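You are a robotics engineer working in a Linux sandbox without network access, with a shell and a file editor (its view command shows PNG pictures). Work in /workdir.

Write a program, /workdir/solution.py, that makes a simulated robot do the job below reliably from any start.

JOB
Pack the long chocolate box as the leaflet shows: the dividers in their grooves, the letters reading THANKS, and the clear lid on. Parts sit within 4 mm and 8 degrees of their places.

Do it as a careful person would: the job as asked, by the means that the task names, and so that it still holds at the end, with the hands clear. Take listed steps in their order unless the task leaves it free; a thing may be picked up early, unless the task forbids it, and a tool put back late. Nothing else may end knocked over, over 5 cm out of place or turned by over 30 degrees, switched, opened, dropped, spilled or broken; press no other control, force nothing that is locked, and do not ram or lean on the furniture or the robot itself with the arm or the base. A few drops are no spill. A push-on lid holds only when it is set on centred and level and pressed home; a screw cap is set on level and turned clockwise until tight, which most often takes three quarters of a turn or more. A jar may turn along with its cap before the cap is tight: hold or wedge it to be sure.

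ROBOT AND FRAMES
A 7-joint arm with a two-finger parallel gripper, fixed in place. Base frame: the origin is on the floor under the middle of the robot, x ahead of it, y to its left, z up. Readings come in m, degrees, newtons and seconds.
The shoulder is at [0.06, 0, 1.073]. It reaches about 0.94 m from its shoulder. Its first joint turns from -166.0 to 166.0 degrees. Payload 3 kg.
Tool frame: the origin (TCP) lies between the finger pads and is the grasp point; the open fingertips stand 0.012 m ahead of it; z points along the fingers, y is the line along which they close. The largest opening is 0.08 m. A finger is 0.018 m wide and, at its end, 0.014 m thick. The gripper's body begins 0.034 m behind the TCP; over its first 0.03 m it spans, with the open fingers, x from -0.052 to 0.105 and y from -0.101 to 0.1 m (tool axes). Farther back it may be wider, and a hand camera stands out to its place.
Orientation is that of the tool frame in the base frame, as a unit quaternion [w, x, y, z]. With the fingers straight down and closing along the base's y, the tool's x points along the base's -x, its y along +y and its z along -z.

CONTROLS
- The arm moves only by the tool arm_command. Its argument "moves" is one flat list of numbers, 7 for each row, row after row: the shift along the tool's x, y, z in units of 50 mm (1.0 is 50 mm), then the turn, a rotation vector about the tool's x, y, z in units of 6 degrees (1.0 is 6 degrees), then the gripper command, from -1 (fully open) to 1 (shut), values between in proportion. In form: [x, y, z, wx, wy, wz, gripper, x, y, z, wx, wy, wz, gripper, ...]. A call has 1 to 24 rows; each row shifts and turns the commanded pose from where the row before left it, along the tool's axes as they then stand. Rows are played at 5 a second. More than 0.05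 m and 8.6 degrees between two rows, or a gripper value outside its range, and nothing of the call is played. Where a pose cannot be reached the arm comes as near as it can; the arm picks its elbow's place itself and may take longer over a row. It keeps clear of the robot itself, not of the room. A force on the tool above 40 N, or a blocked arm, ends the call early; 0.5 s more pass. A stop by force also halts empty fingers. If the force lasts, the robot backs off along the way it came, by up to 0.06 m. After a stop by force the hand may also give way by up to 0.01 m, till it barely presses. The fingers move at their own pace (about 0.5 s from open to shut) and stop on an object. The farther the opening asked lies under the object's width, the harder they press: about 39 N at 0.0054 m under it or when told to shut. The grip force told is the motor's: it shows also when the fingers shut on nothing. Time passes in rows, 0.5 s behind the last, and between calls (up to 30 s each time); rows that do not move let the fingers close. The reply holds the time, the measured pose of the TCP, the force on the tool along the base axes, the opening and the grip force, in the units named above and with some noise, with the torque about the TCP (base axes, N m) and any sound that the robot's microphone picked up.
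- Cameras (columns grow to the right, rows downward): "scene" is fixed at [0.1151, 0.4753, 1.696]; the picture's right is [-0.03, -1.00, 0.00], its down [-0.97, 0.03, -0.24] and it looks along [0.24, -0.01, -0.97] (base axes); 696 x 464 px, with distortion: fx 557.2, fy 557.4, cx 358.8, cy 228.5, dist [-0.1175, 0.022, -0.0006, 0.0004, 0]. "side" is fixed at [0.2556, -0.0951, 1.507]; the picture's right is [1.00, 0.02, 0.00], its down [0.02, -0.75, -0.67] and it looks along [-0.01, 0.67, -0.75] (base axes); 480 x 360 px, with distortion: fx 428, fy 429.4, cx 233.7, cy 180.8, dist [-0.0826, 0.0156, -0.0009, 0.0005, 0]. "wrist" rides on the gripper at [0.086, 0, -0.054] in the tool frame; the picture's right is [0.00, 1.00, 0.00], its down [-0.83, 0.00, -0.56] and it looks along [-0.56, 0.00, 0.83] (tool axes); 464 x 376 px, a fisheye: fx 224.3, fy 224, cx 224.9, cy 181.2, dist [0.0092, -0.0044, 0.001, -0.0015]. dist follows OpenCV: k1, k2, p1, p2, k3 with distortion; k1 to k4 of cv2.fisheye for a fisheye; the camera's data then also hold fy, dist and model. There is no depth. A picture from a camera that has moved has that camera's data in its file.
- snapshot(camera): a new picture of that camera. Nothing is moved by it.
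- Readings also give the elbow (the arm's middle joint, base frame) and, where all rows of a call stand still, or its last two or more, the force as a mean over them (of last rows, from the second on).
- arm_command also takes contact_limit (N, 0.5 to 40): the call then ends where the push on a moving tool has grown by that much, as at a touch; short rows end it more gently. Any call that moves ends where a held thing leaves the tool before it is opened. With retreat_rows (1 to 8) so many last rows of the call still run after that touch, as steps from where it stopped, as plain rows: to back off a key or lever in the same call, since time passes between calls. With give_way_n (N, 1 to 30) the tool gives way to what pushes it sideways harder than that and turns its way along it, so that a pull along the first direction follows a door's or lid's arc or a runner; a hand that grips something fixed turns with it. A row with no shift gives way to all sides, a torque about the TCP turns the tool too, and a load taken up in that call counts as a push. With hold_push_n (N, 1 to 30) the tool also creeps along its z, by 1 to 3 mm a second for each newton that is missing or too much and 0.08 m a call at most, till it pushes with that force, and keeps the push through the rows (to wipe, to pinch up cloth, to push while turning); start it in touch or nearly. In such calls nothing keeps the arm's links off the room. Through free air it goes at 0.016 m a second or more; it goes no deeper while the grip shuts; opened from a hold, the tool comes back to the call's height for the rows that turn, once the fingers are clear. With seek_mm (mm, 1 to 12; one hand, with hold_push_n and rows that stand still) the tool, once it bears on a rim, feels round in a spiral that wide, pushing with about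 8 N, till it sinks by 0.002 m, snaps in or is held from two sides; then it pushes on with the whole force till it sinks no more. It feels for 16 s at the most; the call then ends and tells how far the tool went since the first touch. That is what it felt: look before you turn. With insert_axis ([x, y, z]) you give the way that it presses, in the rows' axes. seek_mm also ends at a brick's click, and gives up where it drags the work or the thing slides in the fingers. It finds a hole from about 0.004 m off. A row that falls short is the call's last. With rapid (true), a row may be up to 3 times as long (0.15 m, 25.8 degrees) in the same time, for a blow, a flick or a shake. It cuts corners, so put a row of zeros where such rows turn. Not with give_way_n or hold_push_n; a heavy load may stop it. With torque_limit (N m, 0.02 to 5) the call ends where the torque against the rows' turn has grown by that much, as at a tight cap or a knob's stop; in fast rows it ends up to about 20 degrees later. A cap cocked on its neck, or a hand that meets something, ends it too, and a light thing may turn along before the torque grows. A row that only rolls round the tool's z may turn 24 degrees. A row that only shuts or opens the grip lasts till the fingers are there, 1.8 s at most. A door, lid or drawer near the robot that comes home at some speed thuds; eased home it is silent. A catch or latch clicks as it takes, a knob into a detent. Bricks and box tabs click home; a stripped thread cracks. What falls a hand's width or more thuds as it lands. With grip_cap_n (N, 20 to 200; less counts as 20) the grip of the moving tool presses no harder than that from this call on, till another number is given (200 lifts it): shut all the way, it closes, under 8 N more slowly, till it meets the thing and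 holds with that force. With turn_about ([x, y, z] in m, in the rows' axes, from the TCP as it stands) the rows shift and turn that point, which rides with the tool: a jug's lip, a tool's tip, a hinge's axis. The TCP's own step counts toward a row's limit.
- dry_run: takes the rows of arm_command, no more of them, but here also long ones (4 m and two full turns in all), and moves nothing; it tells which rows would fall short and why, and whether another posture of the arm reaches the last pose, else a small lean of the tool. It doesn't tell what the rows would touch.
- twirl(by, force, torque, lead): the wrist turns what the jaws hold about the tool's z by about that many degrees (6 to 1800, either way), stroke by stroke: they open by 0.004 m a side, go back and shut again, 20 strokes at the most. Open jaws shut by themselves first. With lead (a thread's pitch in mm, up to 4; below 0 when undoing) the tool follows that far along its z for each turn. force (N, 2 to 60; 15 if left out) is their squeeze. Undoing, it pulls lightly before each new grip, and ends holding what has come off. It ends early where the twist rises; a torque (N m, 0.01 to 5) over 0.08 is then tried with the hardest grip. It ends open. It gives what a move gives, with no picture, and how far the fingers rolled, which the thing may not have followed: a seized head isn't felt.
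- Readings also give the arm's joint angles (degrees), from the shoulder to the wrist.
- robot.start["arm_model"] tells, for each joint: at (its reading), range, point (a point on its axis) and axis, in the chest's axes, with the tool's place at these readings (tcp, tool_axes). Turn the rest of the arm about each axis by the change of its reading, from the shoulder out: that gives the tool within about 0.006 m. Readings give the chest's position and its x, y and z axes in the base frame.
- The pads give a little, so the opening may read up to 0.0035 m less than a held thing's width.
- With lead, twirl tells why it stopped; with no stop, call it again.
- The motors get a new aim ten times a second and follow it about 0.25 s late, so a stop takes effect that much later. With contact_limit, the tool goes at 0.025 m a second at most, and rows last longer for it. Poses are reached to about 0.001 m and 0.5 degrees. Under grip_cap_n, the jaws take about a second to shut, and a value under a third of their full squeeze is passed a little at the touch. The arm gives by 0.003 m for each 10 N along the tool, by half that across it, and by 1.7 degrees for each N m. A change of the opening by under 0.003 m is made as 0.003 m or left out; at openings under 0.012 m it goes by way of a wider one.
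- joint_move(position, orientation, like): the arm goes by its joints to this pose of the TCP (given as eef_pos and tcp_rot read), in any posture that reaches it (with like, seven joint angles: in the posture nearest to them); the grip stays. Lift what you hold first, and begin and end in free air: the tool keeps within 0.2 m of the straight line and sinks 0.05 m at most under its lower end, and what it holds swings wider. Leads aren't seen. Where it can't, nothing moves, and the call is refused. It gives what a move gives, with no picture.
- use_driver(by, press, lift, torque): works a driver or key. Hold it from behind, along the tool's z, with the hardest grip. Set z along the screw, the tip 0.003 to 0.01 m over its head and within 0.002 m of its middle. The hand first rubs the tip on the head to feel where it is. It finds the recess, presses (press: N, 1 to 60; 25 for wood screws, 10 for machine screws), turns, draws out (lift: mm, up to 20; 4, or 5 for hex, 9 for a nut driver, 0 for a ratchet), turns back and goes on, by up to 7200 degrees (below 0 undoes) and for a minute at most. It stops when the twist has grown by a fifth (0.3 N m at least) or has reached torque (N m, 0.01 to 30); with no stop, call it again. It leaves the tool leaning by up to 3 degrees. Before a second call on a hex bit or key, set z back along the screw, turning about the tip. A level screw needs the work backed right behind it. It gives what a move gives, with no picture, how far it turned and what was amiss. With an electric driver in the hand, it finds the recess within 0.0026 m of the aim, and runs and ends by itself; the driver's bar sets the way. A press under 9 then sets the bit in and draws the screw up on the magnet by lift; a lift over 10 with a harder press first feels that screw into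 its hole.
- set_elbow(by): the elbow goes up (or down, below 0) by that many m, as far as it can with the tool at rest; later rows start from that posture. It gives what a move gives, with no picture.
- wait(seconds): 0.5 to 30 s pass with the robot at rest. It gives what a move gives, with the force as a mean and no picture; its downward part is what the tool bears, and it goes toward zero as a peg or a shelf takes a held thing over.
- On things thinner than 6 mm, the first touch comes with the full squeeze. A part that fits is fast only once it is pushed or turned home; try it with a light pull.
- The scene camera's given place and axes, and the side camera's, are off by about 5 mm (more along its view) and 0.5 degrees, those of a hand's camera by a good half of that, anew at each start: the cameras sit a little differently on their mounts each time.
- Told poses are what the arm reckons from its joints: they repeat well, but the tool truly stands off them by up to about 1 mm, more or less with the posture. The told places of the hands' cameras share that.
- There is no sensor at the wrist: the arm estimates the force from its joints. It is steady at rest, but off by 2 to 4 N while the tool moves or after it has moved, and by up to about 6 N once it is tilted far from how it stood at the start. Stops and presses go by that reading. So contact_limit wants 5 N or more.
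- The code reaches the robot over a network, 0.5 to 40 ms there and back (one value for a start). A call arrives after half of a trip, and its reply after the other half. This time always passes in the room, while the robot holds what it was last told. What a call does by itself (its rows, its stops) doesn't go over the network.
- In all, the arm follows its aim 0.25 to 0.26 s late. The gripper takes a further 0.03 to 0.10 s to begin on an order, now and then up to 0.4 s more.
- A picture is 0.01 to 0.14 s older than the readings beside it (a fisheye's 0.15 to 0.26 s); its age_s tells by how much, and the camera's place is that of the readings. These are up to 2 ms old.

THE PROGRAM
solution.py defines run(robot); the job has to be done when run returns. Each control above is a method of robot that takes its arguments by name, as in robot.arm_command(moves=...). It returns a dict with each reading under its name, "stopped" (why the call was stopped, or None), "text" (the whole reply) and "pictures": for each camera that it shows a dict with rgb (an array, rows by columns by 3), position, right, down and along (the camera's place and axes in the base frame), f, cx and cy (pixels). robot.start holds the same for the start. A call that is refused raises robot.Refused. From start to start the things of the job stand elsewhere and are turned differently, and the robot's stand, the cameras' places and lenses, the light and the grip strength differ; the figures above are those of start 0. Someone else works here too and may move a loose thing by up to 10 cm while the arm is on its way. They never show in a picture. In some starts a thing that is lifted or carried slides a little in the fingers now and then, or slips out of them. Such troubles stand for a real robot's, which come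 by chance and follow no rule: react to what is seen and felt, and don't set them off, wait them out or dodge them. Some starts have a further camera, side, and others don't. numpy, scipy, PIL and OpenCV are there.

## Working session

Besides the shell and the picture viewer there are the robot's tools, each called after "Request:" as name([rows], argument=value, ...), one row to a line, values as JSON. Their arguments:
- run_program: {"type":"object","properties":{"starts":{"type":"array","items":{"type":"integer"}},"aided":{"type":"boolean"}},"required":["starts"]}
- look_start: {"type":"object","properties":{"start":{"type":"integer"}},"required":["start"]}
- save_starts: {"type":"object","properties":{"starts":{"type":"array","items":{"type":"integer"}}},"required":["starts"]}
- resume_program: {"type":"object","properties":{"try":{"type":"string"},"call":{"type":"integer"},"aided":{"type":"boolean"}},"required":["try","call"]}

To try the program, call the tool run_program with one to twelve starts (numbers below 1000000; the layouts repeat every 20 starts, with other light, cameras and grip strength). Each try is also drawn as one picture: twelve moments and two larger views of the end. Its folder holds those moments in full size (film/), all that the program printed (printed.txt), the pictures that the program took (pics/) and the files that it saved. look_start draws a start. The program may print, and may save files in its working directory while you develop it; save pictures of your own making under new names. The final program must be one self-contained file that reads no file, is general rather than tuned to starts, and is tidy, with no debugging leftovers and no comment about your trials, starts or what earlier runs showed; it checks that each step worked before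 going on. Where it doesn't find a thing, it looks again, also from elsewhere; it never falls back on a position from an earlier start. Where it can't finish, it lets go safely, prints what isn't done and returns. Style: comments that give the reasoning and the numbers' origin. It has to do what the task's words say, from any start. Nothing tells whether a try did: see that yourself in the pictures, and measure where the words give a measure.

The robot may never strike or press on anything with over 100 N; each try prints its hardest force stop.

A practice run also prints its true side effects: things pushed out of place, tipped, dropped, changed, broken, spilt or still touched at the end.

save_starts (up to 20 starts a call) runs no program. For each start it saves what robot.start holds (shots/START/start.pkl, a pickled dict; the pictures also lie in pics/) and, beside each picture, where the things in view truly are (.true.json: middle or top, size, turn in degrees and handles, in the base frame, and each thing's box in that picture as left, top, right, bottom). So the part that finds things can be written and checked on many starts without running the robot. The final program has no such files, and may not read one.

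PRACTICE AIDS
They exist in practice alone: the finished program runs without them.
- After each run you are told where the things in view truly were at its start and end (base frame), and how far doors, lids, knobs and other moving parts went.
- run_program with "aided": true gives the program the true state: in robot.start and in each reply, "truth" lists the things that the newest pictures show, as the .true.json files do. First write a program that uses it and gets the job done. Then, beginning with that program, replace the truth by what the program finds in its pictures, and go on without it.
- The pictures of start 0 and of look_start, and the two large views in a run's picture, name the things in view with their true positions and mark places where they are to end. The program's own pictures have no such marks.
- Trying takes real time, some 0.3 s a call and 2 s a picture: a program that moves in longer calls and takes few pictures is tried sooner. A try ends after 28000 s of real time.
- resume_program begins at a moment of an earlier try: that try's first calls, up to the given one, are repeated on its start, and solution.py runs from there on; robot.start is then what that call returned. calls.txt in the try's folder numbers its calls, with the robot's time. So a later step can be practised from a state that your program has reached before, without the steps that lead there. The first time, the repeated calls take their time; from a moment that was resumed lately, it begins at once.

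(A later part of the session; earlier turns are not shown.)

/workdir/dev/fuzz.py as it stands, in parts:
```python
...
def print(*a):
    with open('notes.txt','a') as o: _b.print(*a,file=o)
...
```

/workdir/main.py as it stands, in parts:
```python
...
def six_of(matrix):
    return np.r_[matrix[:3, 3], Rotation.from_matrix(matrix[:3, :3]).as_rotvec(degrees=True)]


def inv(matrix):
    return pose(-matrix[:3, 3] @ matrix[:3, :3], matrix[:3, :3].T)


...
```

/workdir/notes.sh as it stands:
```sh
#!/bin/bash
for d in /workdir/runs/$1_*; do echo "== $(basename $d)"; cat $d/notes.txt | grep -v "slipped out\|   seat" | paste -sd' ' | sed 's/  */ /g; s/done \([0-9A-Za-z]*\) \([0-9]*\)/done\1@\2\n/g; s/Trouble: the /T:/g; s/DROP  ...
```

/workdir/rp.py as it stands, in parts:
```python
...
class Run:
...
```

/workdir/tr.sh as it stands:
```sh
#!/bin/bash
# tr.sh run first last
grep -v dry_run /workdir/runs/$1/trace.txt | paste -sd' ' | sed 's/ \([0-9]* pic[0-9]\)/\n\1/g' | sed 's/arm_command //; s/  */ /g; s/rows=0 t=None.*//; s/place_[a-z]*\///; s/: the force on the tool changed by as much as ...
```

Request:
run_program(starts=[200,201,202,203,206,209,210,211], aided=true)

```text
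start 200: the program ran to its end; ended at 755 s after 636 calls; force stops 0; side effects: none; picture: runs/047_start200/film.png
truly, at the start (base frame, m): long chocolate box middle [0.326, 0.519, 0.729], turned -64.0 degrees; card divider middle [0.198, 0.667, 0.743], turned -55.0 degrees; card divider middle [0.228, 0.687, 0.743], turned -55.0 degrees; card divider middle [0.257, 0.708, 0.743], turned -55.0 degrees; card divider middle [0.287, 0.728, 0.743], turned -55.0 degrees; card divider middle [0.316, 0.749, 0.743], turned -55.0 degrees; pink letter chocolate middle [0.316, 0.373, 0.732], turned 110.0 degrees; yellow letter chocolate middle [0.376, 0.279, 0.732], turned 66.0 degrees; green letter chocolate middle [0.336, 0.316, 0.732], turned 141.0 degrees; blue letter chocolate middle [0.167, 0.514, 0.732], turned 32.0 degrees; orange letter chocolate middle [0.463, 0.32, 0.74], turned 57.0 degrees; purple letter chocolate middle [0.57, 0.499, 0.732], turned -90.0 degrees; clear chocolate box lid middle [0.433, 0.598, 0.736], turned -39.0 degrees; divider rack middle [0.257, 0.708, 0.729], turned -55.0 degrees
truly, at the end (base frame, m): long chocolate box middle [0.324, 0.518, 0.729], turned -63.0 degrees; card divider middle [0.291, 0.581, 0.737], turned 27.0 degrees; card divider middle [0.307, 0.55, 0.737], turned -153.0 degrees; card divider middle [0.324, 0.517, 0.737], turned -153.0 degrees; card divider middle [0.34, 0.486, 0.737], turned -153.0 degrees; card divider middle [0.356, 0.455, 0.737], turned -153.0 degrees; pink letter chocolate middle [0.283, 0.597, 0.736], turned -63.0 degrees; yellow letter chocolate middle [0.299, 0.566, 0.736], turned 117.0 degrees; green letter chocolate middle [0.317, 0.533, 0.736], turned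 -63.0 degrees; blue letter chocolate middle [0.332, 0.501, 0.736], turned 117.0 degrees; orange letter chocolate middle [0.348, 0.471, 0.736], turned -63.0 degrees; purple letter chocolate middle [0.365, 0.438, 0.736], turned -63.0 degrees; clear chocolate box lid middle [0.323, 0.518, 0.74], turned -63.0 degrees; divider rack middle [0.257, 0.708, 0.729], turned -54.0 degrees; setting board middle [0.502, 0.368, 0.724], turned -45.0 degrees; chocolate leaflet middle [0.528, 0.737, 0.853], turned -46.0 degrees
truly, parts that move: top small-parts cabinet drawer slides from 0 (shut) to 315 (open) mm: 0 at the start, 0 to 0 on the way, 0 at the end
UNDONE []

start 201: the program ran to its end; ended at 699 s after 614 calls; force stops 0; side effects: none; picture: runs/047_start201/film.png
truly, at the start (base frame, m): long chocolate box middle [0.374, 0.546, 0.729], turned -46.0 degrees; card divider middle [0.146, 0.606, 0.743], turned -25.0 degrees; card divider middle [0.161, 0.639, 0.743], turned -25.0 degrees; card divider middle [0.176, 0.671, 0.743], turned -25.0 degrees; card divider middle [0.191, 0.704, 0.743], turned -25.0 degrees; card divider middle [0.207, 0.737, 0.743], turned -25.0 degrees; pink letter chocolate middle [0.549, 0.302, 0.737], turned 141.0 degrees; yellow letter chocolate middle [0.44, 0.615, 0.732], turned -50.0 degrees; green letter chocolate middle [0.331, 0.331, 0.732], turned -80.0 degrees; blue letter chocolate middle [0.259, 0.374, 0.732], turned 19.0 degrees; orange letter chocolate middle [0.482, 0.43, 0.74], turned 62.0 degrees; purple letter chocolate middle [0.531, 0.534, 0.732], turned -119.0 degrees; clear chocolate box lid middle [0.272, 0.478, 0.736], turned 135.0 degrees; divider rack middle [0.176, 0.671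, 0.729], turned -25.0 degrees
truly, at the end (base frame, m): long chocolate box middle [0.376, 0.548, 0.729], turned -46.0 degrees; card divider middle [0.327, 0.599, 0.737], turned -136.0 degrees; card divider middle [0.351, 0.573, 0.737], turned -137.0 degrees; card divider middle [0.376, 0.548, 0.737], turned -136.0 degrees; card divider middle [0.4, 0.522, 0.737], turned -136.0 degrees; card divider middle [0.425, 0.497, 0.737], turned -136.0 degrees; pink letter chocolate middle [0.315, 0.612, 0.736], turned -46.0 degrees; yellow letter chocolate middle [0.339, 0.586, 0.736], turned -46.0 degrees; green letter chocolate middle [0.364, 0.56, 0.736], turned -45.0 degrees; blue letter chocolate middle [0.388, 0.535, 0.736], turned -46.0 degrees; orange letter chocolate middle [0.414, 0.51, 0.736], turned -46.0 degrees; purple letter chocolate middle [0.438, 0.484, 0.736], turned -45.0 degrees; clear chocolate box lid middle [0.375, 0.548, 0.74], turned 134.0 degrees; setting board middle [0.5, 0.367, 0.724], turned -48.0 degrees; divider rack middle [0.176, 0.67, 0.729], turned -25.0 degrees; chocolate leaflet middle [0.54, 0.719, 0.853], turned -46.0 degrees
truly, parts that move: top small-parts cabinet drawer slides from 0 (shut) to 315 (open) mm: 0 at the start, 0 to 0 on the way, 0 at the end
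UNDONE []

start 202: the program ran to its end; ended at 618 s after 556 calls; force stops 0; side effects: none; picture: runs/047_start202/film.png
truly, at the start (base frame, m): long chocolate box middle [0.061, 0.703, 0.729], turned 57.0 degrees; card divider middle [0.105, 0.545, 0.743], turned -32.0 degrees; card divider middle [0.124, 0.576, 0.743], turned -32.0 degrees; card divider middle [0.143, 0.606, 0.743], turned -32.0 degrees; card divider middle [0.163, 0.637, 0.743], turned -32.0 degrees; card divider middle [0.182, 0.667, 0.743], turned -32.0 degrees; pink letter chocolate middle [0.231, 0.572, 0.732], turned 83.0 degrees; yellow letter chocolate middle [0.449, 0.281, 0.738], turned 99.0 degrees; green letter chocolate middle [0.312, 0.501, 0.732], turned 12.0 degrees; blue letter chocolate middle [0.268, 0.378, 0.732], turned -72.0 degrees; orange letter chocolate middle [0.231, 0.429, 0.732], turned 36.0 degrees; purple letter chocolate middle [0.547, 0.508, 0.732], turned -171.0 degrees; clear chocolate box lid middle [0.363, 0.622, 0.736], turned -42.0 degrees; peach wrapping sheet middle [-0.35, 0.562, 0.62], its own corners [[-0.527, 0.562, 0.62], [-0.35, 0.385, 0.62], [-0.173, 0.562, 0.62], [-0.35, 0.739, 0.62]], 100% lying open; divider rack middle [0.143, 0.606, 0.729], turned -32.0 degrees
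truly, at the end (base frame, m): long chocolate box middle [0.062, 0.705, 0.729], turned 57.0 degrees; card divider middle [0.101, 0.765, 0.737], turned -33.0 degrees; card divider middle [0.081, 0.734, 0.737], turned -33.0 degrees; card divider middle [0.062, 0.705, 0.737], turned -33.0 degrees; card divider middle [0.042, 0.675, 0.737], turned -33.0 degrees; card divider middle [0.022, 0.645, 0.737], turned -33.0 degrees; pink letter chocolate middle [0.11, 0.778, 0.736], turned -123.0 degrees; yellow letter chocolate middle [0.091, 0.749, 0.736], turned 57.0 degrees; green letter chocolate middle [0.07, 0.721, 0.736], turned -123.0 degrees; blue letter chocolate middle [0.051, 0.69, 0.736], turned -123.0 degrees; orange letter chocolate middle [0.032, 0.661, 0.736], turned -122.0 degrees; purple letter chocolate middle [0.011, 0.631, 0.736], turned -122.0 degrees; clear chocolate box lid middle [0.062, 0.704, 0.74], turned 57.0 degrees; divider rack middle [0.144, 0.606, 0.729], turned -32.0 degrees; chocolate leaflet middle [0.434, 0.759, 0.853], turned -46.0 degrees
truly, parts that move: top small-parts cabinet drawer slides from 0 (shut) to 315 (open) mm: 0 at the start, 0 to 0 on the way, 0 at the end
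UNDONE []

start 203: the program ran to its end; ended at 802 s after 691 calls; force stops 0; side effects: none; picture: runs/047_start203/film.png
truly, at the start (base frame, m): long chocolate box middle [0.333, 0.165, 0.729], turned -87.0 degrees; card divider middle [0.279, 0.33, 0.743], turned -86.0 degrees; card divider middle [0.315, 0.332, 0.743], turned -86.0 degrees; card divider middle [0.351, 0.335, 0.743], turned -86.0 degrees; card divider middle [0.387, 0.337, 0.743], turned -86.0 degrees; card divider middle [0.423, 0.339, 0.743], turned -86.0 degrees; pink letter chocolate middle [0.396, -0.18, 0.736], turned 174.0 degrees; yellow letter chocolate middle [0.36, -0.017, 0.736], turned -90.0 degrees; green letter chocolate middle [0.424, 0.069, 0.732], turned -21.0 degrees; blue letter chocolate middle [0.456, 0.006, 0.732], turned -167.0 degrees; orange letter chocolate middle [0.291, -0.025, 0.732], turned -74.0 degrees; purple letter chocolate middle [0.262, 0.029, 0.732], turned 77.0 degrees; clear chocolate box lid middle [0.55, 0.151, 0.736], turned -87.0 degrees; divider rack middle [0.351, 0.335, 0.729], turned -86.0 degrees
truly, at the end (base frame, m): long chocolate box middle [0.351, 0.164, 0.729], turned -84.0 degrees; card divider middle [0.344, 0.235, 0.737], turned -174.0 degrees; card divider middle [0.348, 0.2, 0.737], turned -174.0 degrees; card divider middle [0.351, 0.164, 0.737], turned -174.0 degrees; card divider middle [0.355, 0.129, 0.737], turned -174.0 degrees; card divider middle [0.359, 0.093, 0.737], turned -174.0 degrees; pink letter chocolate middle [0.341, 0.253, 0.736], turned -83.0 degrees; yellow letter chocolate middle [0.346, 0.217, 0.736], turned -84.0 degrees; green letter chocolate middle [0.349, 0.182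, 0.736], turned -84.0 degrees; blue letter chocolate middle [0.353, 0.147, 0.736], turned -84.0 degrees; orange letter chocolate middle [0.357, 0.112, 0.736], turned -84.0 degrees; purple letter chocolate middle [0.36, 0.076, 0.736], turned -84.0 degrees; clear chocolate box lid middle [0.351, 0.165, 0.74], turned -84.0 degrees; divider rack middle [0.349, 0.335, 0.729], turned -86.0 degrees; chocolate leaflet middle [0.699, 0.12, 0.853], turned -90.0 degrees; setting board middle [0.43, -0.102, 0.724], turned -93.0 degrees
truly, parts that move: top small-parts cabinet drawer slides from 0 (shut) to 315 (open) mm: 0 at the start, 0 to 0 on the way, 0 at the end
UNDONE []

start 206: the program ran to its end; ended at 723 s after 636 calls; force stops 0; side effects: none; picture: runs/047_start206/film.png
truly, at the start (base frame, m): long chocolate box middle [0.535, 0.12, 0.729], turned -90.0 degrees; card divider middle [0.437, 0.369, 0.743], turned -82.0 degrees; card divider middle [0.473, 0.375, 0.743], turned -82.0 degrees; card divider middle [0.509, 0.38, 0.743], turned -82.0 degrees; card divider middle [0.544, 0.385, 0.743], turned -82.0 degrees; card divider middle [0.58, 0.391, 0.743], turned -82.0 degrees; pink letter chocolate middle [0.368, -0.005, 0.732], turned -161.0 degrees; yellow letter chocolate middle [0.4, 0.124, 0.732], turned 81.0 degrees; green letter chocolate middle [0.664, -0.18, 0.736], turned -97.0 degrees; blue letter chocolate middle [0.389, 0.252, 0.732], turned -28.0 degrees; orange letter chocolate middle [0.508, -0.177, 0.735], turned 179.0 degrees; purple letter chocolate middle [0.456, 0.064, 0.732], turned -81.0 degrees; clear chocolate box lid middle [0.633, 0.149, 0.736], turned -76.0 degrees; divider rack middle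 [0.509, 0.38, 0.729], turned -82.0 degrees; chocolate leaflet middle [0.799, 0.12, 0.853], turned -90.0 degrees; setting board middle [0.576, -0.088, 0.724], turned -97.0 degrees
truly, at the end (base frame, m): long chocolate box middle [0.538, 0.118, 0.729], turned -90.0 degrees; card divider middle [0.539, 0.19, 0.737], turned 180.0 degrees; card divider middle [0.538, 0.154, 0.737], turned 180.0 degrees; card divider middle [0.538, 0.118, 0.737], turned 180.0 degrees; card divider middle [0.539, 0.083, 0.737], turned 180.0 degrees; card divider middle [0.538, 0.047, 0.737], turned 180.0 degrees; pink letter chocolate middle [0.539, 0.207, 0.736], turned -90.0 degrees; yellow letter chocolate middle [0.538, 0.172, 0.736], turned 90.0 degrees; green letter chocolate middle [0.539, 0.137, 0.736], turned -89.0 degrees; blue letter chocolate middle [0.538, 0.101, 0.736], turned -90.0 degrees; orange letter chocolate middle [0.538, 0.065, 0.736], turned -91.0 degrees; purple letter chocolate middle [0.538, 0.029, 0.736], turned -90.0 degrees; clear chocolate box lid middle [0.539, 0.119, 0.74], turned -90.0 degrees; setting board middle [0.576, -0.088, 0.724], turned -97.0 degrees; divider rack middle [0.507, 0.38, 0.729], turned -82.0 degrees; chocolate leaflet middle [0.799, 0.12, 0.853], turned -90.0 degrees
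truly, parts that move: top small-parts cabinet drawer slides from 0 (shut) to 315 (open) mm: 0 at the start, 0 to 0 on the way, 0 at the end
UNDONE []

start 209: the program ran to its end; ended at 871 s after 805 calls; force stops 0; side effects: none; picture: runs/047_start209/film.png
truly, at the start (base frame, m): long chocolate box middle [0.255, 0.561, 0.729], turned -51.0 degrees; card divider middle [0.021, 0.622, 0.743], turned -61.0 degrees; card divider middle [0.052, 0.639, 0.743], turned -61.0 degrees; card divider middle [0.084, 0.656, 0.743], turned -61.0 degrees; card divider middle [0.116, 0.674, 0.743], turned -61.0 degrees; card divider middle [0.147, 0.691, 0.743], turned -61.0 degrees; pink letter chocolate middle [0.631, 0.561, 0.732], turned 57.0 degrees; yellow letter chocolate middle [0.151, 0.459, 0.732], turned -134.0 degrees; green letter chocolate middle [0.484, 0.472, 0.74], turned 132.0 degrees; blue letter chocolate middle [0.277, 0.319, 0.732], turned 69.0 degrees; orange letter chocolate middle [0.231, 0.389, 0.732], turned 27.0 degrees; purple letter chocolate middle [0.441, 0.443, 0.74], turned 95.0 degrees; clear chocolate box lid middle [0.315, 0.629, 0.736], turned -40.0 degrees; setting board middle [0.452, 0.377, 0.724], turned -52.0 degrees; sealed wafer carton middle [0.754, 0.165, 0.791], turned -60.0 degrees
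truly, at the end (base frame, m): long chocolate box middle [0.256, 0.551, 0.729], turned -52.0 degrees; card divider middle [0.212, 0.607, 0.737], turned -142.0 degrees; card divider middle [0.234, 0.579, 0.737], turned -142.0 degrees; card divider middle [0.255, 0.551, 0.737], turned -142.0 degrees; card divider middle [0.278, 0.523, 0.737], turned -142.0 degrees; card divider middle [0.3, 0.495, 0.737], turned -142.0 degrees; pink letter chocolate middle [0.201, 0.621, 0.736], turned -52.0 degrees; yellow letter chocolate middle [0.222, 0.594, 0.736], turned -52.0 degrees; green letter chocolate middle [0.244, 0.565, 0.736], turned -52.0 degrees; blue letter chocolate middle [0.266, 0.538, 0.736], turned 129.0 degrees; orange letter chocolate middle [0.289, 0.51, 0.736], turned -52.0 degrees; purple letter chocolate middle [0.311, 0.481, 0.736], turned 128.0 degrees; clear chocolate box lid middle [0.255, 0.551, 0.74], turned -52.0 degrees; divider rack middle [0.094, 0.661, 0.729], turned -62.0 degrees; setting board middle [0.452, 0.377, 0.724], turned -52.0 degrees; chocolate leaflet middle [0.406, 0.766, 0.853], turned -49.0 degrees
truly, parts that move: top small-parts cabinet drawer slides from 0 (shut) to 315 (open) mm: 0 at the start, 0 to 0 on the way, 0 at the end
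UNDONE []

start 210: the program ran to its end; ended at 717 s after 657 calls; force stops 0; side effects: none; picture: runs/047_start210/film.png
truly, at the start (base frame, m): long chocolate box middle [0.343, 0.461, 0.729], turned 138.0 degrees; card divider middle [0.195, 0.625, 0.743], turned -51.0 degrees; card divider middle [0.223, 0.647, 0.743], turned -51.0 degrees; card divider middle [0.251, 0.67, 0.743], turned -51.0 degrees; card divider middle [0.279, 0.693, 0.743], turned -51.0 degrees; card divider middle [0.306, 0.715, 0.743], turned -51.0 degrees; pink letter chocolate middle [0.616, 0.371, 0.74], turned 111.0 degrees; yellow letter chocolate middle [0.359, 0.315, 0.732], turned -71.0 degrees; green letter chocolate middle [0.541, 0.43, 0.74], turned 53.0 degrees; blue letter chocolate middle [0.45, 0.24, 0.732], turned -27.0 degrees; orange letter chocolate middle [0.513, 0.36, 0.74], turned 16.0 degrees; purple letter chocolate middle [0.294, 0.361, 0.732], turned -76.0 degrees; clear chocolate box lid middle [0.432, 0.567, 0.736], turned -37.0 degrees; divider rack middle [0.251, 0.67, 0.729], turned -51.0 degrees
truly, at the end (base frame, m): long chocolate box middle [0.355, 0.471, 0.729], turned 136.0 degrees; card divider middle [0.303, 0.52, 0.737], turned -134.0 degrees; card divider middle [0.33, 0.496, 0.737], turned -134.0 degrees; card divider middle [0.355, 0.471, 0.737], turned -134.0 degrees; card divider middle [0.381, 0.446, 0.737], turned -134.0 degrees; card divider middle [0.406, 0.422, 0.737], turned -134.0 degrees; pink letter chocolate middle [0.291, 0.533, 0.736], turned -44.0 degrees; yellow letter chocolate middle [0.316, 0.508, 0.736], turned -44.0 degrees; green letter chocolate middle [0.341, 0.483, 0.736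], turned -43.0 degrees; blue letter chocolate middle [0.368, 0.458, 0.736], turned -45.0 degrees; orange letter chocolate middle [0.393, 0.434, 0.736], turned -44.0 degrees; purple letter chocolate middle [0.418, 0.41, 0.736], turned -44.0 degrees; clear chocolate box lid middle [0.354, 0.471, 0.74], turned -44.0 degrees; setting board middle [0.546, 0.349, 0.724], turned -42.0 degrees; divider rack middle [0.249, 0.668, 0.729], turned -51.0 degrees; chocolate leaflet middle [0.592, 0.671, 0.853], turned -46.0 degrees
truly, parts that move: top small-parts cabinet drawer slides from 0 (shut) to 315 (open) mm: 0 at the start, 0 to 0 on the way, 0 at the end
UNDONE []

start 211: the program ran to its end; ended at 838 s after 748 calls; force stops 0; side effects: none; picture: runs/047_start211/film.png
truly, at the start (base frame, m): long chocolate box middle [0.29, 0.528, 0.729], turned -44.0 degrees; card divider middle [0.059, 0.622, 0.743], turned -43.0 degrees; card divider middle [0.084, 0.649, 0.743], turned -43.0 degrees; card divider middle [0.108, 0.675, 0.743], turned -43.0 degrees; card divider middle [0.133, 0.701, 0.743], turned -43.0 degrees; card divider middle [0.158, 0.727, 0.743], turned -43.0 degrees; pink letter chocolate middle [0.5, 0.456, 0.74], turned -106.0 degrees; yellow letter chocolate middle [0.331, 0.333, 0.736], turned 139.0 degrees; green letter chocolate middle [0.276, 0.369, 0.732], turned -172.0 degrees; blue letter chocolate middle [0.13, 0.488, 0.732], turned 33.0 degrees; orange letter chocolate middle [0.519, 0.385, 0.74], turned 117.0 degrees; purple letter chocolate middle [0.182, 0.413, 0.732], turned 10.0 degrees; clear chocolate box lid middle [0.325, 0.624, 0.736], turned -42.0 degrees; setting board middle [0.449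, 0.373, 0.724], turned -51.0 degrees; sealed wafer carton middle [0.754, 0.165, 0.791], turned -60.0 degrees
truly, at the end (base frame, m): long chocolate box middle [0.293, 0.528, 0.729], turned -44.0 degrees; card divider middle [0.241, 0.577, 0.737], turned -134.0 degrees; card divider middle [0.267, 0.552, 0.737], turned -134.0 degrees; card divider middle [0.293, 0.528, 0.737], turned -134.0 degrees; card divider middle [0.319, 0.504, 0.737], turned -133.0 degrees; card divider middle [0.345, 0.479, 0.737], turned -134.0 degrees; pink letter chocolate middle [0.229, 0.589, 0.736], turned -44.0 degrees; yellow letter chocolate middle [0.254, 0.565, 0.736], turned 140.0 degrees; green letter chocolate middle [0.281, 0.54, 0.736], turned -44.0 degrees; blue letter chocolate middle [0.306, 0.516, 0.736], turned 137.0 degrees; orange letter chocolate middle [0.332, 0.492, 0.736], turned -44.0 degrees; purple letter chocolate middle [0.358, 0.468, 0.736], turned -44.0 degrees; clear chocolate box lid middle [0.293, 0.528, 0.74], turned -43.0 degrees; setting board middle [0.449, 0.373, 0.724], turned -51.0 degrees; divider rack middle [0.108, 0.674, 0.729], turned -43.0 degrees; chocolate leaflet middle [0.402, 0.782, 0.853], turned -44.0 degrees
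truly, parts that move: top small-parts cabinet drawer slides from 0 (shut) to 315 (open) mm: 0 at the start, 0 to 0 on the way, 0 at the end
UNDONE []
```

```bash
cd /workdir && sed -i 's/grep -v "slipped out"/grep -v "slipped out\\|   seat"/' notes.sh; ./notes.sh 047 | cut -c1-900
```

```text
== 047_start200
doneT@232
 doneH@282
 DROP A 301 A [-16 2 16] 0 1 ([0.1, -0.1, 0.4], 0) p63 doneA@322
 DROP N 341 N [ -19 -107 11] 180 0 ([-0.1, -0.6, -0.0], 180) p74 N [ -15 -101 14] 90 1 ([1.4, -1.2, -0.0], 90) p78 N [-10 -92 11] 0 1 ([0.8, -0.8, -0.0], 0) p81 doneN@436
 DROP K 455 T:K is not to be seen K [51 -0 19] 90 0 ([-1.3, 0.2, -0.4], 90) p101 K [ 39 -91 14] 90 0 ([-0.5, -0.2, -0.0], 90) p107 K [ 41 -91 11] 0 1 ([0.0, -0.7, -0.0], 0) p110 doneK@568
 doneS@597

== 047_start201
 DROP T 170 T [-90 1 19] 96 0 ([-1.3, -0.6, -0.7], 90) p43 T [-136 -194 15] 90 0 ([-0.4, -0.3, -0.0], 90) p49 T [-139 -193 12] 0 1 ([0.3, -1.5, -0.0], 0) p52 doneT@267
 doneH@317
 DROP A 335 A [-47 99 12] 180 0 ([-1.3, -1.2, -0.0], 180) p75 A [-135 -200 12] 180 0 ([0.2, -0.3, -0.0], 180) p81 A [-143 -204 15] 90 1 ([1.3, -0.8, -0.0], 90) p84 A [-318 -184 12] 0 1 ([-1.5, -1.1, -0.0], 0) p87 doneA@456
 doneN@485
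 T:K is not to be seen doneK@554
 DROP S 572 S [89 1 15] 0 1 ([-1.5, -1.3, 0.2], 0) p119 doneS@593

== 047_start202
T:divider did not go in doneT@197
 DROP H 215 H [-29 -62 15] 90 0 ([-0.8, -0.4, -0.0], 90) p51 H [104 -90 15] 90 1 ([-0.9, 0.5, -0.0], 90) p54 H [105 -93 12] 0 1 ([-0.8, -0.6, -0.0], 0) p57 doneH@305
 DROP A 324 A [-18 -2 16] 0 1 ([-0.6, -1.2, -0.2], 0) p69 doneA@345
 doneN@374
 DROP K 393 K [52 -1 12] 0 1 ([-1.6, -1.2, 4.0], 0) p84 Trouble: there is no way to take the K K [52 -1 12] 0 1 ([-1.4, -1.2, 4.0], 0) p87 Trouble: there is no way to take the K K [53 -2 12] 0 1 ([-0.8, -0.6, 4.0], 0) p90 Trouble: there is no way to take the K K [51 -2 14] 6 1 ([-1.3, -2.4, 2.0], 0) p93 doneK@444
 DROP S 483 S [88 -2 12] 0 1 ([-0.2, -1.1, 4.0], 0) p106 Trouble: there is no way to take the S S [89 -2 15] 0 1 ([0.6, -0.5, 1.0], 0) p109 doneS@517

== 047_start203
T:divider did not go in doneT@195
 DROP H 213 H [-50 93 15] 90 0 ([-0.1, 0.8, -0.0], 90) p51 H [-50 83 15] 90 0 ([0.1, 0.5, -0.0], 90) p57 H [-148 173 12] 0 1 ([0.6, -0.4, -0.0], 0) p60 doneH@312
 DROP A 330 A [-47 6 41] 0 1 ([-0.6, -0.3, 1.3], 2) p72 A [-31 81 12] 0 1 ([0.3, -0.4, -0.0], 0) p75 doneA@391
 doneN@420
 DROP K 459 T:K is not to be seen K [ 34 -14 42] 6 1 ([0.5, 0.3, 0.6], 3) p106 K [31 95 12] 0 1 ([0.6, -1.0, -0.0], 0) p109 doneK@551
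 DROP S 591 S [ 73 -11 42] 0 1 ([-0.1, 0.1, 0.7], 1) p124 S [32 94 12] 0 1 ([-0.4, 0.3, -0.0], 0) p127 doneS@652

== 047_start206
doneT@177
 doneH@206
 doneA@235
 DROP N 253 N [18 -0 17] 86 0 ([-0.1, 1.1, 2.1], 90) p60 N [-59 -96 15] 90 1 ([1.2, 0.4, -0.0], 90) p64 N [-69 -95 12] 0 1 ([0.3, 0.7, -0.0], 0) p67 T:N did not go in N [-70 -96 12] 0 1 ([0.6, 0.8, -0.0], 0) p72 doneN@375
 DROP K 460 K [-15 -52 15] 90 1 ([0.3, 0.1, -0.0], 90) p97 K [-61 -95 12] 0 1 ([1.0, 0.2, -0.0], 0) p100 K [-53 -69 12] 0 1 ([0.9, 1.1, -0.0], 0) p105 K [-60 -94 12] 0 1 ([0.8, 0.6, -0.0], 0) p108 doneK@568
 doneS@597

== 047_start209
T:divider did not go in T:divider did not go in T:divider did not go in DROP T 292 T [-54 49 15] 90 0 ([-2.3, 1.7, -0.0], 90) p70 T [-57 -86 15] 90 1 ([1.9, -0.2, -0.0], 90) p74 T [-58 -89 12] 0 1 ([0.9, -1.6, -0.0], 0) p77 doneT@384
 DROP H 402 H [-54 2 23] 91 0 ([-3.1, 1.3, -0.0], 90) p91 H [-49 -97 14] 90 0 ([1.8, -0.2, -0.0], 90) p97 H [-53 -87 11] 0 1 ([-0.9, -1.0, -0.0], 0) p100 doneH@500
 doneA@551
 doneN@580
 DROP K 598 K [91 -3 23] 90 0 ([-1.2, 0.6, 1.3], 90) p129 K [-60 -76 14] 90 1 ([2.9, -0.6, -0.0], 90) p132 K [-55 -87 11] 0 1 ([-0.1, -1.6, -0.0], 0) p135 doneK@687
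 DROP S 705 S [101 13 29] 0 1 ([-1.7, 1.4, 0.1], 0) p147 S [-48 -86 11] 0 1 ([-1.2, -1.3, -0.0], 0) p150 doneS@766

== 047_start210
 DROP T 189 T [-53 7 34] 54 1 ([-0.4, -1.2, 1.0], 53) p43 T:fingers did not get the T T [-57 12 25] 90 1 ([0.6, -0.6, -0.2], 90) p47 T [-68 -76 15] 90 1 ([0.3, -0.6, -0.0], 90) p50 T [-77 -90 12] 0 1 ([0.1, 0.7, -0.0], 0) p53 T:box is not to be seen doneT@299
 doneH@328
 DROP A 346 A [ 4 67 12] 180 0 ([0.1, -0.1, -0.0], 180) p76 A [ -74 -105 15] 90 1 ([0.6, 0.0, -0.0], 90) p80 A [ -78 -118 12] 0 1 ([0.3, 0.7, -0.0], 0) p83 doneA@437
 DROP N 455 N [20 1 20] 91 0 ([0.1, -0.6, 4.7], 90) p97 T:fingers did not get the N N [18 7 24] 89 0 ([0.1, -0.8, -0.1], 90) p103 N [ -67 -107 15] 90 1 ([-0.0, 0.6, -0.0], 90) p106 N [ -61 -106 12] 0 1 ([0.2, 0.5, -0.0], 0) p109 doneN@568
 doneK@597
 DROP S 615 S [89 1 14] 6 1 ([-1.8, 0.1, 2.3], 0) p127 doneS@636

== 047_start211
doneT@180
 DROP H 198 H [-53 1 12] 0 1 ([-1.2, -0.4, 4.0], 0) p47 doneH@219
 DROP A 237 A [-15 -0 25] 90 0 ([-0.7, 0.3, 0.2], 90) p58 A [-21 -96 15] 90 1 ([0.3, 0.3, -0.0], 90) p61 T:A is not to be seen A [-20 -95 15] 90 1 ([-1.0, -0.9, -0.0], 90) p68 A [-168 -167 12] 0 1 ([-0.6, -0.4, -0.0], 0) p71 A [-144 -83 15] 90 0 ([-1.1, -0.6, -0.0], 90) p79 A [-160 -165 12] 0 1 ([0.3, -0.2, -0.0], 0) p82 doneA@405
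 DROP N 423 N [ 0 -64 15] 90 1 ([-1.8, -0.6, -0.0], 90) p94 N [-135 -81 12] 0 1 ([0.3, 0.4, -0.0], 0) p97 doneN@485
 DROP K 525 T:K is not to be seen T:K is not to be seen K [96 4 29] 0 1 ([-0.7, 0.3, 0.8], 0) p126 K [ 36 -86 11] 0 1 ([-0.6, 0.5, -0.0], 0) p129 doneK@630
 DROP S 648 S [99 4 30] 0 1 ([-1.5, -0.3, 0.7], 0) p141 S [ 36 -85 12] 0 1 ([-0.2, -0.1, -0.0], 0) p144 doneS@709
```

```bash
cd /workdir && for s in 202 203 209; do echo == $s; head -14 runs/047_start$s/notes.txt | cut -c1-100; grep -n "as much as\|left the tool" runs/047_start$s/trace.txt | cut -c1-190; done; sed -n 75,136p src/e_letters.py
```

```text
== 202
   seat 0.28 ([-1.1, 0.6, -0.1], 0)
   seat 0.33 ([-1.1, 1.5, 1.2], 0)
   seat 0.41 ([-1.0, 0.7, 0.2], 0)
Trouble: the divider did not go in.
   seat 0.41 ([-1.9, 0.9, -0.5], 0)
   seat 0.35 ([-1.2, 0.4, 0.4], 0)
done T 197
  DROP H [] call H 215
Trouble: slipped out.
   H [-29. -62.  15.] 90 0 ([-0.8, -0.4, -0.0], 90) p51
   H [104. -90.  15.] 90 1 ([-0.9, 0.5, -0.0], 90) p54
   H [105. -93.  12.] 0 1 ([-0.8, -0.6, -0.0], 0) p57
done H 305
  DROP A [] call A 324
164:115 pic25 arm_command _fat/place_divider/_fins/insert/move/_fplay/g rows=4 t=130.2 p=[0.0424, 0.6748, 0.7578] f=[0.1, -2.5, -0.1] w=0.0015 J5=[-4.8, 37.0] stopped in row 4: the force on 
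== 203
   seat 0.33 ([1.1, -0.4, 0.5], 0)
   seat 0.33 ([0.3, 0.2, 1.3], 0)
   seat 0.38 ([-0.2, -0.4, 0.1], 0)
Trouble: the divider did not go in.
   seat 0.34 ([1.4, -0.5, -0.7], 0)
   seat 0.32 ([1.2, 0.5, -0.3], 0)
done T 195
  DROP H [] call H 213
Trouble: slipped out.
   H [-50.  93.  15.] 90 0 ([-0.1, 0.8, -0.0], 90) p51
   H [-50.  83.  15.] 90 0 ([0.1, 0.5, -0.0], 90) p57
   H [-148.  173.   12.] 0 1 ([0.6, -0.4, -0.0], 0) p60
done H 312
  DROP A [] call A 330
163:114 pic25 arm_command _fat/place_divider/_fins/insert/move/_fplay/g rows=24 t=142.2 p=[0.3459, 0.1303, 0.7567] f=[-0.4, 1.8, 1.1] w=0.0016 J5=[14.9, -0.1] stopped in row 23: the force on
== 209
   seat 0.38 ([-0.7, 2.2, -1.3], 0)
Trouble: the divider did not go in.
   seat 0.37 ([-1.5, 1.8, -1.5], 0)
   seat 0.39 ([-0.9, 2.1, -1.1], 0)
Trouble: the divider did not go in.
Trouble: the divider did not go in.
   seat 0.36 ([-1.9, 1.7, -1.3], 0)
   seat 0.39 ([-2.2, 1.0, -0.8], 0)
  DROP T [] call T 292
Trouble: slipped out.
   T [-54.  49.  15.] 90 0 ([-2.3, 1.7, -0.0], 90) p70
   T [-57. -86.  15.] 90 1 ([1.9, -0.2, -0.0], 90) p74
   T [-58. -89.  12.] 0 1 ([0.9, -1.6, -0.0], 0) p77
done T 384
108:77 pic19 arm_command _fat/place_divider/_fins/insert/move/_fplay/g rows=5 t=85.7 p=[0.2353, 0.5853, 0.7601] f=[0.1, -0.6, 2.4] w=0.0014 J5=[-11.3, 28.3] stopped in row 3: the force on th
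232:163 pic38 arm_command _fat/place_divider/_fins/insert/move/_fplay/g rows=24 t=169.2 p=[0.2812, 0.5263, 0.7602] f=[-0.7, -2.1, 0.5] w=0.0014 J5=[-15.6, 23.6] stopped in row 24: the force 
268:187 pic43 arm_command _fat/place_divider/_fins/insert/move/_fplay/g rows=24 t=191.7 p=[0.2781, 0.5234, 0.7617] f=[-0.5, -1.0, 2.0] w=0.0014 J5=[-17.2, 22.9] stopped in row 24: the force 
    if facing(where, view) < 0.25 or seen.mean() < 0.6:
        return 0.0
    ink = ramp(-stroke_distance(letter, face), -2.2, -0.6)[seen]
    light = sample(view.channel('light'), view.project(points))[seen]
    # A bare face has next to no contrast; the added 4 grey levels keep its noise from correlating.
    return -np.mean((ink - ink.mean()) * (light - light.mean())) / (ink.std() * np.hypot(light.std(), 4))


def read_letter(letter, shapes, views):
    """Of the poses that have the outline of one of the shapes, the one that the strokes show, and
    whether they show at all. If not, they are taken to be on the face that was seen least."""
    options = [shape @ turn(x=flip) @ turn(z=spin) for shape in shapes for flip in (0, 180) for spin in (0, 90, 180, 270)]
    scores = [max(legibility(letter, option, view) for view in views) for option in options]
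    if max(scores) > 0.45:
        return options[int(np.argmax(scores))], True
    return min(options[:8], key=lambda option: max(facing(option, view) for view in views)), False


def stroke_edges(letter):
    edges = []
    for a, b in segments_of(letter):
        across = np.array([a[1] - b[1], b[0] - a[0]]) / np.linalg.norm(b - a)
        for share in np.linspace(0, 1, int(np.linalg.norm(b - a) / 1.5) + 2)[1:-1]:
            for s in (1, -1):
                point = a + share * (b - a) + s * 1.15 * across
                if stroke_distance(letter, point + s * across) > 1.9:
                    edges.append(((*point - 0.01 * (b - a), PIPING), (*point + 0.01 * (b - a), PIPING), 1,
                                  (*s * across, 0), 'light'))
    return edges


def letter_model(letter, strokes=True):
    edges = body_edges(LETTER, 0.3 * ROUNDING, (10, 10, 8), letter) + (stroke_edges(letter) if strokes else [])
    return Model(edges, [Block(2 - LETTER, LETTER - 2)])


def squared(where):
    """Tilts of a few degrees are errors of the fit: a part either rests on a face or is propped up."""
    up = np.abs(where[2, :3]).argmax()
    axis = where[:3, up] * np.sign(where[2, up])
    if axis[2] < np.cos(np.radians(6)):
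        return where
    return pose(where[:3, 3], turn(*np.degrees(np.cross(axis, (0, 0, 1))))[:3, :3] @ where[:3, :3])


def grounded(where, foot):
    """A part that seems a little over or under the ground, or the setting board, rests on it."""
    return next((raised(where, ground - foot) for ground in (0, BOARD) if abs(foot - ground) < 3), where)


def letter_pose(letter, silhouettes, near, blocks):
    """A letter's pose from its outlines, whether its strokes were seen, and how well it all fits."""
    views = [silhouette.view for silhouette in silhouettes]
    rough = min((fit_silhouettes(silhouettes, flat(*near[:2], spin, near[2])) for spin in (0, 22, 45, 67)),
                key=lambda result: result[0])[1]
    # It is nearly a cube, so any of its axes may be the short one.
    shapes = sorted((fit_silhouettes(silhouettes, rough @ axis) for axis in (turn(), turn(x=90), turn(y=90))),
                    key=lambda result: result[0])
    where, read = read_letter(letter, [shape for _, shape in shapes], views)
    where, share = fit(letter_model(letter, read), views, where, (2, 2, 2, 8, 8, 3), blocks, 6)
    where = squared(where)
    return grounded(where, foot_of(where)), read, share
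```

```bash
cd /workdir && for r in 030 031 032 033 034 035 036 037 047; do n=$(ls -d runs/${r}_* 2>/dev/null | wc -l); echo $r runs $n div $(cat runs/${r}_*/printed.txt runs/${r}_*/notes.txt 2>/dev/null | grep -c "divider did not go in") other $(cat runs/${r}_*/printed.txt runs/${r}_*/notes.txt 2>/dev/null | grep "did not go in" | grep -vc divider); done; ./tr.sh 047_start209 66 78 | cut -c1-260; python - <<'E'
from rp import *
r=Run('047_start209')
for i,f in enumerate(r.F):
    if 13<=f['views'][-1][0]<=48 and ('check_grip' in f['caller'] or 'insert' in f['caller']):
        print(i,f['caller'],f['views'][-1][0],round(f['out'][1],2),six_of(inv(f['guess'])@f['out'][0]).round(1))
E
```

```text
030 runs 8 div 0 other 1
031 runs 4 div 2 other 5
032 runs 1 div 0 other 0
033 runs 12 div 1 other 0
034 runs 12 div 0 other 2
035 runs 8 div 9 other 0
036 runs 8 div 0 other 0
037 runs 6 div 2 other 0
047 runs 8 div 5 other 1
67 pic16 _fat/_fins/insert/lo/go/_fplay/g rows=2 t=75.4 p=[0.2931, 0.5993, 0.7955] f=[0.4, -1.1, 1.4] w=0.0014 J5=[-8.1, 35.9] miss [ 0.8 0.2 -0.5 -0.1 -0.1 0.4]
68 pic17 snapshot _fat/_fins/insert/lo/g 
70 pic17 _fat/_fins/insert/lo/go/_fplay/g rows=3 t=76.7 p=[0.262, 0.639, 0.7951] f=[0.6, -1.0, 0.1] w=0.0014 J5=[-8.4, 39.7] miss [ 0.1 0.3 -0.1 0.3 -0. 0.2]
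71 pic18 snapshot _fat/_fins/insert/lo/g 
73 pic18 _fat/_fins/insert/_fplay/g rows=4 t=78.1 p=[0.2364, 0.5857, 0.7794] f=[-1.9, -2.1, 1.6] w=0.0014 J5=[-18.8, 16.9] miss [-0.2 -0.1 -0.2 -0. 0.2 -0.1]
74 pic18 _fat/_fins/insert/_fplay/g rows=2 t=79.1 p=[0.2362, 0.5859, 0.771] f=[-0.4, -1.9, 1.7] w=0.0014 J5=[-18.9, 16.2] miss [-0.1 0.2 0.2 -0. 0.2 -0.1]
75 pic19 snapshot _fat/_fins/insert/g 
76 pic19 _fat/_fins/insert/_fplay/g rows=24 t=84.5 p=[0.2357, 0.5857, 0.7601] f=[0.1, -2.5, 8.9] w=0.0014 J5=[-11.4, 28.2] 
77 pic19 _fat/_fins/insert/_fplay/g rows=5 t=85.7 p=[0.2353, 0.5853, 0.7601] f=[0.1, -0.6, 2.4] w=0.0014 J5=[-11.3, 28.3] stopped in row 3 TOUCH miss [ 0.5 0.5 -11.7 -0.1 -0.9 -0.1]
78 pic19 _fat/_fins/insert/lift/_fplay/g rows=4 t=87.0 p=[0.2348, 0.5842, 0.7945] f=[-0.8, -1.5, -1.3] w=0.0014 J5=[-10.3, 31.8] miss [ 1.1 -0.5 0.5 0.1 0.4 -0. ]
20 _fins/insert/refit 16 0.8 [ 0.1  0.1  0.7 -0.2 -0.1  0.1]
21 _fins/insert/refit 17 0.77 [-0.4 -0.2  0.7 -0.3 -0.  -0.1]
22 _fins/insert/refit 18 0.78 [ 0.2  0.2  0.6 -0.2  0.   0. ]
23 _fins/insert/refit 19 0.91 [ 0.2 -0.   0.3 -0.2  0.   0.2]
24 _fins/insert/refit 21 0.77 [-0.9 -3.5  0.  -0.4 -0.1  0.9]
25 _fins/insert/refit 22 0.76 [ 0.2 -0.2  0.6 -0.2 -0.  -0.1]
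26 _fins/insert/refit 23 0.78 [-0.9 -0.3  0.6 -0.4  0.   0.1]
27 _fins/insert/refit 24 0.88 [ 0.8  0.8  0.6 -0.2  0.   0.1]
30 _fins/insert/refit 28 0.79 [-0.6 -0.2  0.8 -0.3 -0.   0.2]
31 _fins/insert/refit 29 0.76 [ 0.2  0.2  0.9 -0.3  0.  -0.1]
32 _fins/insert/refit 30 0.78 [ 0.  -0.1  0.6 -0.2  0.1  0. ]
33 _fins/insert/refit 31 0.88 [ 0.1  0.   0.1 -0.3  0.1  0. ]
36 _fins/insert/refit 35 0.79 [ 0.4 -0.   0.3 -0.3  0.   0. ]
37 _fins/insert/refit 36 0.77 [-0.3  0.1  0.7 -0.1 -0.1 -0.1]
38 _fins/insert/refit 37 0.77 [ 0.   0.   0.5 -0.3  0.   0.1]
39 _fins/insert/refit 38 0.9 [ 0.1 -0.   0.5 -0.2 -0.   0.1]
40 _fins/insert/refit 40 0.79 [-0.1 -3.5  0.4 -0.3  0.  -0.7]
41 _fins/insert/refit 41 0.77 [-0.1 -0.5 -0.1 -0.3 -0.1 -0. ]
42 _fins/insert/refit 42 0.77 [ 0.1  0.   0.6 -0.3  0.1  0. ]
43 _fins/insert/refit 43 0.87 [-0.1  0.   0.5 -0.2 -0.1 -0.1]
44 _fins/insert/refit 45 0.77 [-0.8 -3.2  0.4 -0.3 -0.  -1. ]
45 _fins/insert/refit 46 0.77 [ 0.2 -0.1  0.3 -0.2 -0.2 -0. ]
46 _fins/insert/refit 47 0.78 [ 0.2  0.4  0.5 -0.4  0.1  0. ]
47 _fins/insert/refit 48 0.89 [-0.2 -0.1  0.4 -0.2  0.   0. ]
```

```bash
cd /workdir && sed -n 1,124p src/c_parts.py; grep -n "def fit_mount" -A32 src/b_vision.py
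```

```text
# ---------------------------------------------------------------------------------------- parts

WORD = 'THANKS'
PITCH = 35.5            # from groove to groove
FLOOR, RIM = 4.0, 18.0  # the box's floor and the top of its walls, over the table
BOARD = 8.0             # the thickness of the setting board
CARD = np.array([19.0, 1.0, 13.0])          # half sizes
LETTER = np.array([15.0, 15.0, 12.0])
LID = np.array([111.0, 25.0, 16.0])
PLATE = np.array([30.0, 90.0, 5.0])         # of the dividers' rack


def box_model():
    """A gold base, plum walls, and cream liners with the grooves between them. x is the long way."""
    edges = (outline(108, 22, RIM, 'green', 1, (20, 8)) + outline(108, 22, FLOOR, 'yellow', 1, (20, 8))
             + body_edges((115.5, 29.5, 2), 0.2, (24, 10, 0), 'yellow', (0, 0, 2)))
    blocks = [centred(115.5, 29.5, 0, FLOOR)]
    for s in (1, -1):
        blocks += [Block((-108, s * 16.5, FLOOR), (108, s * 22, RIM)),
                   Block((s * 105.5, -22, FLOOR), (s * 108, 22, RIM))]
        edges.append(((s * 105.5, -14, FLOOR), (s * 105.5, 14, FLOOR), 6, (-s, 0, 0), 'yellow'))
        for cell in range(6):
            a, b = (cell - 3) * PITCH + 2, (cell - 2) * PITCH - 2
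            edges += [((a + 2, s * 19.5, RIM), (b - 2, s * 19.5, RIM), 4, (0, -s, 0), 'light'),
                      ((a + 2, s * 16.5, RIM), (b - 2, s * 16.5, RIM), 4, (0, s, 0), 'blue')]
            if cell > 0:
                edges += [((x, s * 17.2, RIM), (x, s * 18.8, RIM), 2, (way, 0, 0), 'blue')
                          for x, way in ((a, 1), (a - 4, -1))]
    return Model(edges, blocks)


def rack_model():
    """A wooden plate with five slot frames, 36 mm apart along y."""
    edges = body_edges(PLATE, 0.3, (14, 24, 0), 'warm', (0, 0, 5))
    return Model(edges, [centred(30, 90, 0, 10)] + [centred(21.2, 2.8, 10, 18, shift(y=36 * i))
                                                    for i in range(-2, 3)])


def lid_edges():
    """Of the clear lid only two gold lines on its top and the ribbon round its middle show."""
    x, y, z = LID
    lines, ribbon = [], []
    for s in (1, -1):
        ribbon.append(((s * 4, 4 - y, z), (s * 4, y - 4, z), 10, (-s, 0, 0), 'violet'))
        for t in (1, -1):
            lines += [((t * 8, s * y, z), (t * (x - 3), s * y, z), 12, (0, -s, 0), 'yellow'),
                      ((t * 8, s * (y - 3), z), (t * (x - 3), s * (y - 3), z), 12, (0, s, 0), 'yellow'),
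                      ((t * (x - 1), s * (y - 1.8), z), (t * (x - 1), s * (y - 1.2), z), 2, (-t, 0, 0), 'yellow')]
    return lines, ribbon


def held_card_model():
    """A held divider is seen edge on. Only its near end shows for sure, down to its rounded corner."""
    x, y, z = CARD
    edges = [((x - 0.5, -0.3, 0.5 - z), (x - 0.5, 0.3, 0.5 - z), 8, (0, 0, 1), 'gold')]
    return Model(edges + [((x, s * y, 2 - z), (x, s * y, 4), 6, (0, -s, 0), 'yellow') for s in (1, -1)])


LEAN = turn(x=-27)      # the leaflet leans back from its foot, which lies along x


def leaflet_model():
    corner = [apply(LEAN, [(s * 210, 0, 3), (s * 210, 0, 290)]) for s in (1, -1)]
    edges = [((-205, 0, 0), (205, 0, 0), 40, LEAN[:3, 2], 'light'),
             (*corner[0], 25, (-1, 0, 0), 'light'), (*corner[1], 25, (1, 0, 0), 'light')]
    stand = [Block((-210, 0, 0), (210, 195, 3)), Block((-112, 100, 0), (112, 195, 190))]      # a sole and gussets
    return Model(edges, [Block((-210, 0, 0), (210, 3, 297), LEAN), *stand])


def s_curve():
    half = [(5.8, 6.6), (2.8, 8.9), (0, 9.3), (-4.2, 8.3), (-6.5, 4.7), (-4.7, 1.5), (0, 0)]
    return [half, [(-x, -y) for x, y in half]]


# The piped letters as strokes, 2.3 mm wide; x is the reader's right, y is up.
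STROKES = dict(T=[[(-7, 9), (7, 9)], [(0, 9), (0, -9.5)]],
               H=[[(-7.1, 9), (-7.1, -9)], [(7.1, 9), (7.1, -9)], [(-7.1, 0), (7.1, 0)]],
               A=[[(-7.2, -9.3), (0, 8.7), (7.2, -9.3)], [(-4.5, -3.3), (4.5, -3.3)]],
               N=[[(-7.1, -9), (-7.1, 9), (7.1, -9), (7.1, 9)]],
               K=[[(-6.2, 9), (-6.2, -9)], [(-6, -1), (6.6, 9)], [(-1.8, 1.2), (7.2, -9.3)]],
               S=s_curve())
TWO_WAY = 'HNS'         # these read the same when turned half round


def segments_of(letter):
    return [(np.array(a), np.array(b)) for line in STROKES[letter] for a, b in zip(line, line[1:])]


def stroke_distance(letter, points):
    """How far points of the top face are from the middle of the nearest stroke."""
    gaps = []
    for a, b in segments_of(letter):
        share = np.clip((points - a) @ (b - a) / ((b - a) @ (b - a)), 0, 1)
        gaps.append(np.linalg.norm(points - a - share[..., None] * (b - a), axis=-1))
    return np.min(gaps, 0)


BOX, RACK, LEAFLET = box_model(), rack_model(), leaflet_model()
LID_LINES, RIBBON = map(Model, lid_edges())
LID_MODEL = Model(sum(lid_edges(), []))
HELD_CARD = held_card_model()


def fit_held_card(view, guess, sigma):
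    """Like fit. An edge in the background could be taken for the card's corner, so its end is first
    followed down to where it stops being more yellow than what lies to both sides of it."""
    slides = np.outer(np.arange(-16, 16, 0.25), (1, 0, 0) if sigma[0] > sigma[2] else (0, 0, -1))
    lines = [slides + (CARD[0] - 0.5, y, 0.5 - CARD[2]) for y in (0, 2.5, -2.5)]
    middle, left, right = sample(view.channel('yellow'), view.project(apply(guess, lines)))
    ridge = middle - np.maximum(left, right)
    end = np.argmax(np.cumsum(ridge - max(np.percentile(ridge, 75) / 2, 6))[20:-20]) + 20
    card, beyond = slice(end - 20, end - 4), slice(end + 6, end + 20)
    if min(ridge[card].min(), middle[card].min() - middle[beyond].max()) < 8:
        return guess, 0.0
    return fit(HELD_CARD, [view], guess @ shift(*slides[end]), sigma, reach=2)


def fit_lid(view, guess, sigma, blocks=()):
    """Like fit. The gold lines leave the lid's place along them open, so the ribbon has to show too."""
    where, _ = fit(LID_LINES, [view], guess, sigma, blocks, 20)
    where, ribbon = fit(RIBBON, [view], where, (8, 0, 0, 0, 0, 0), blocks, 40)
    where, share = fit(LID_MODEL, [view], where, np.minimum(sigma, (1, 0.5, 0.5, 0.2, 0.3, 0.3)), blocks, 3)
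    return where, min(share, ribbon)
252:def fit_mount(model, views, sightings, guess):
253-    """The camera's mount and a level model's pose that best explain where each view alone has it."""
254-    points = [model.points[view.sees(apply(seen, model.points))][::5] for view, seen in zip(views, sightings)]
255-    pixels = [view.project(apply(seen, own)) for view, seen, own in zip(views, sightings, points)]
256-    # The mount is told to some 3 mm and 0.3 degrees, and the table's height is known.
257-    sigma = np.array([3, 3, 3, 0.3, 0.3, 0.3, 10, 10, 0.5, 0.05, 0.05, 2])
258-
259-    def misses(x):
260-        mount, where = MOUNT @ step(x[:6]), guess @ step(x[6:])
261-        # The arm's own errors shift all points of a view alike, so each counts for little.
262-        return np.concatenate([(view.project(apply(where, own), view.tool @ mount) - seen).ravel() / 3
263-                               for view, own, seen in zip(views, points, pixels)] + [x / sigma])
264-    x = least_squares(misses, np.zeros(12), loss='soft_l1').x
265-    return MOUNT @ step(x[:6]), guess @ step(x[6:])
```

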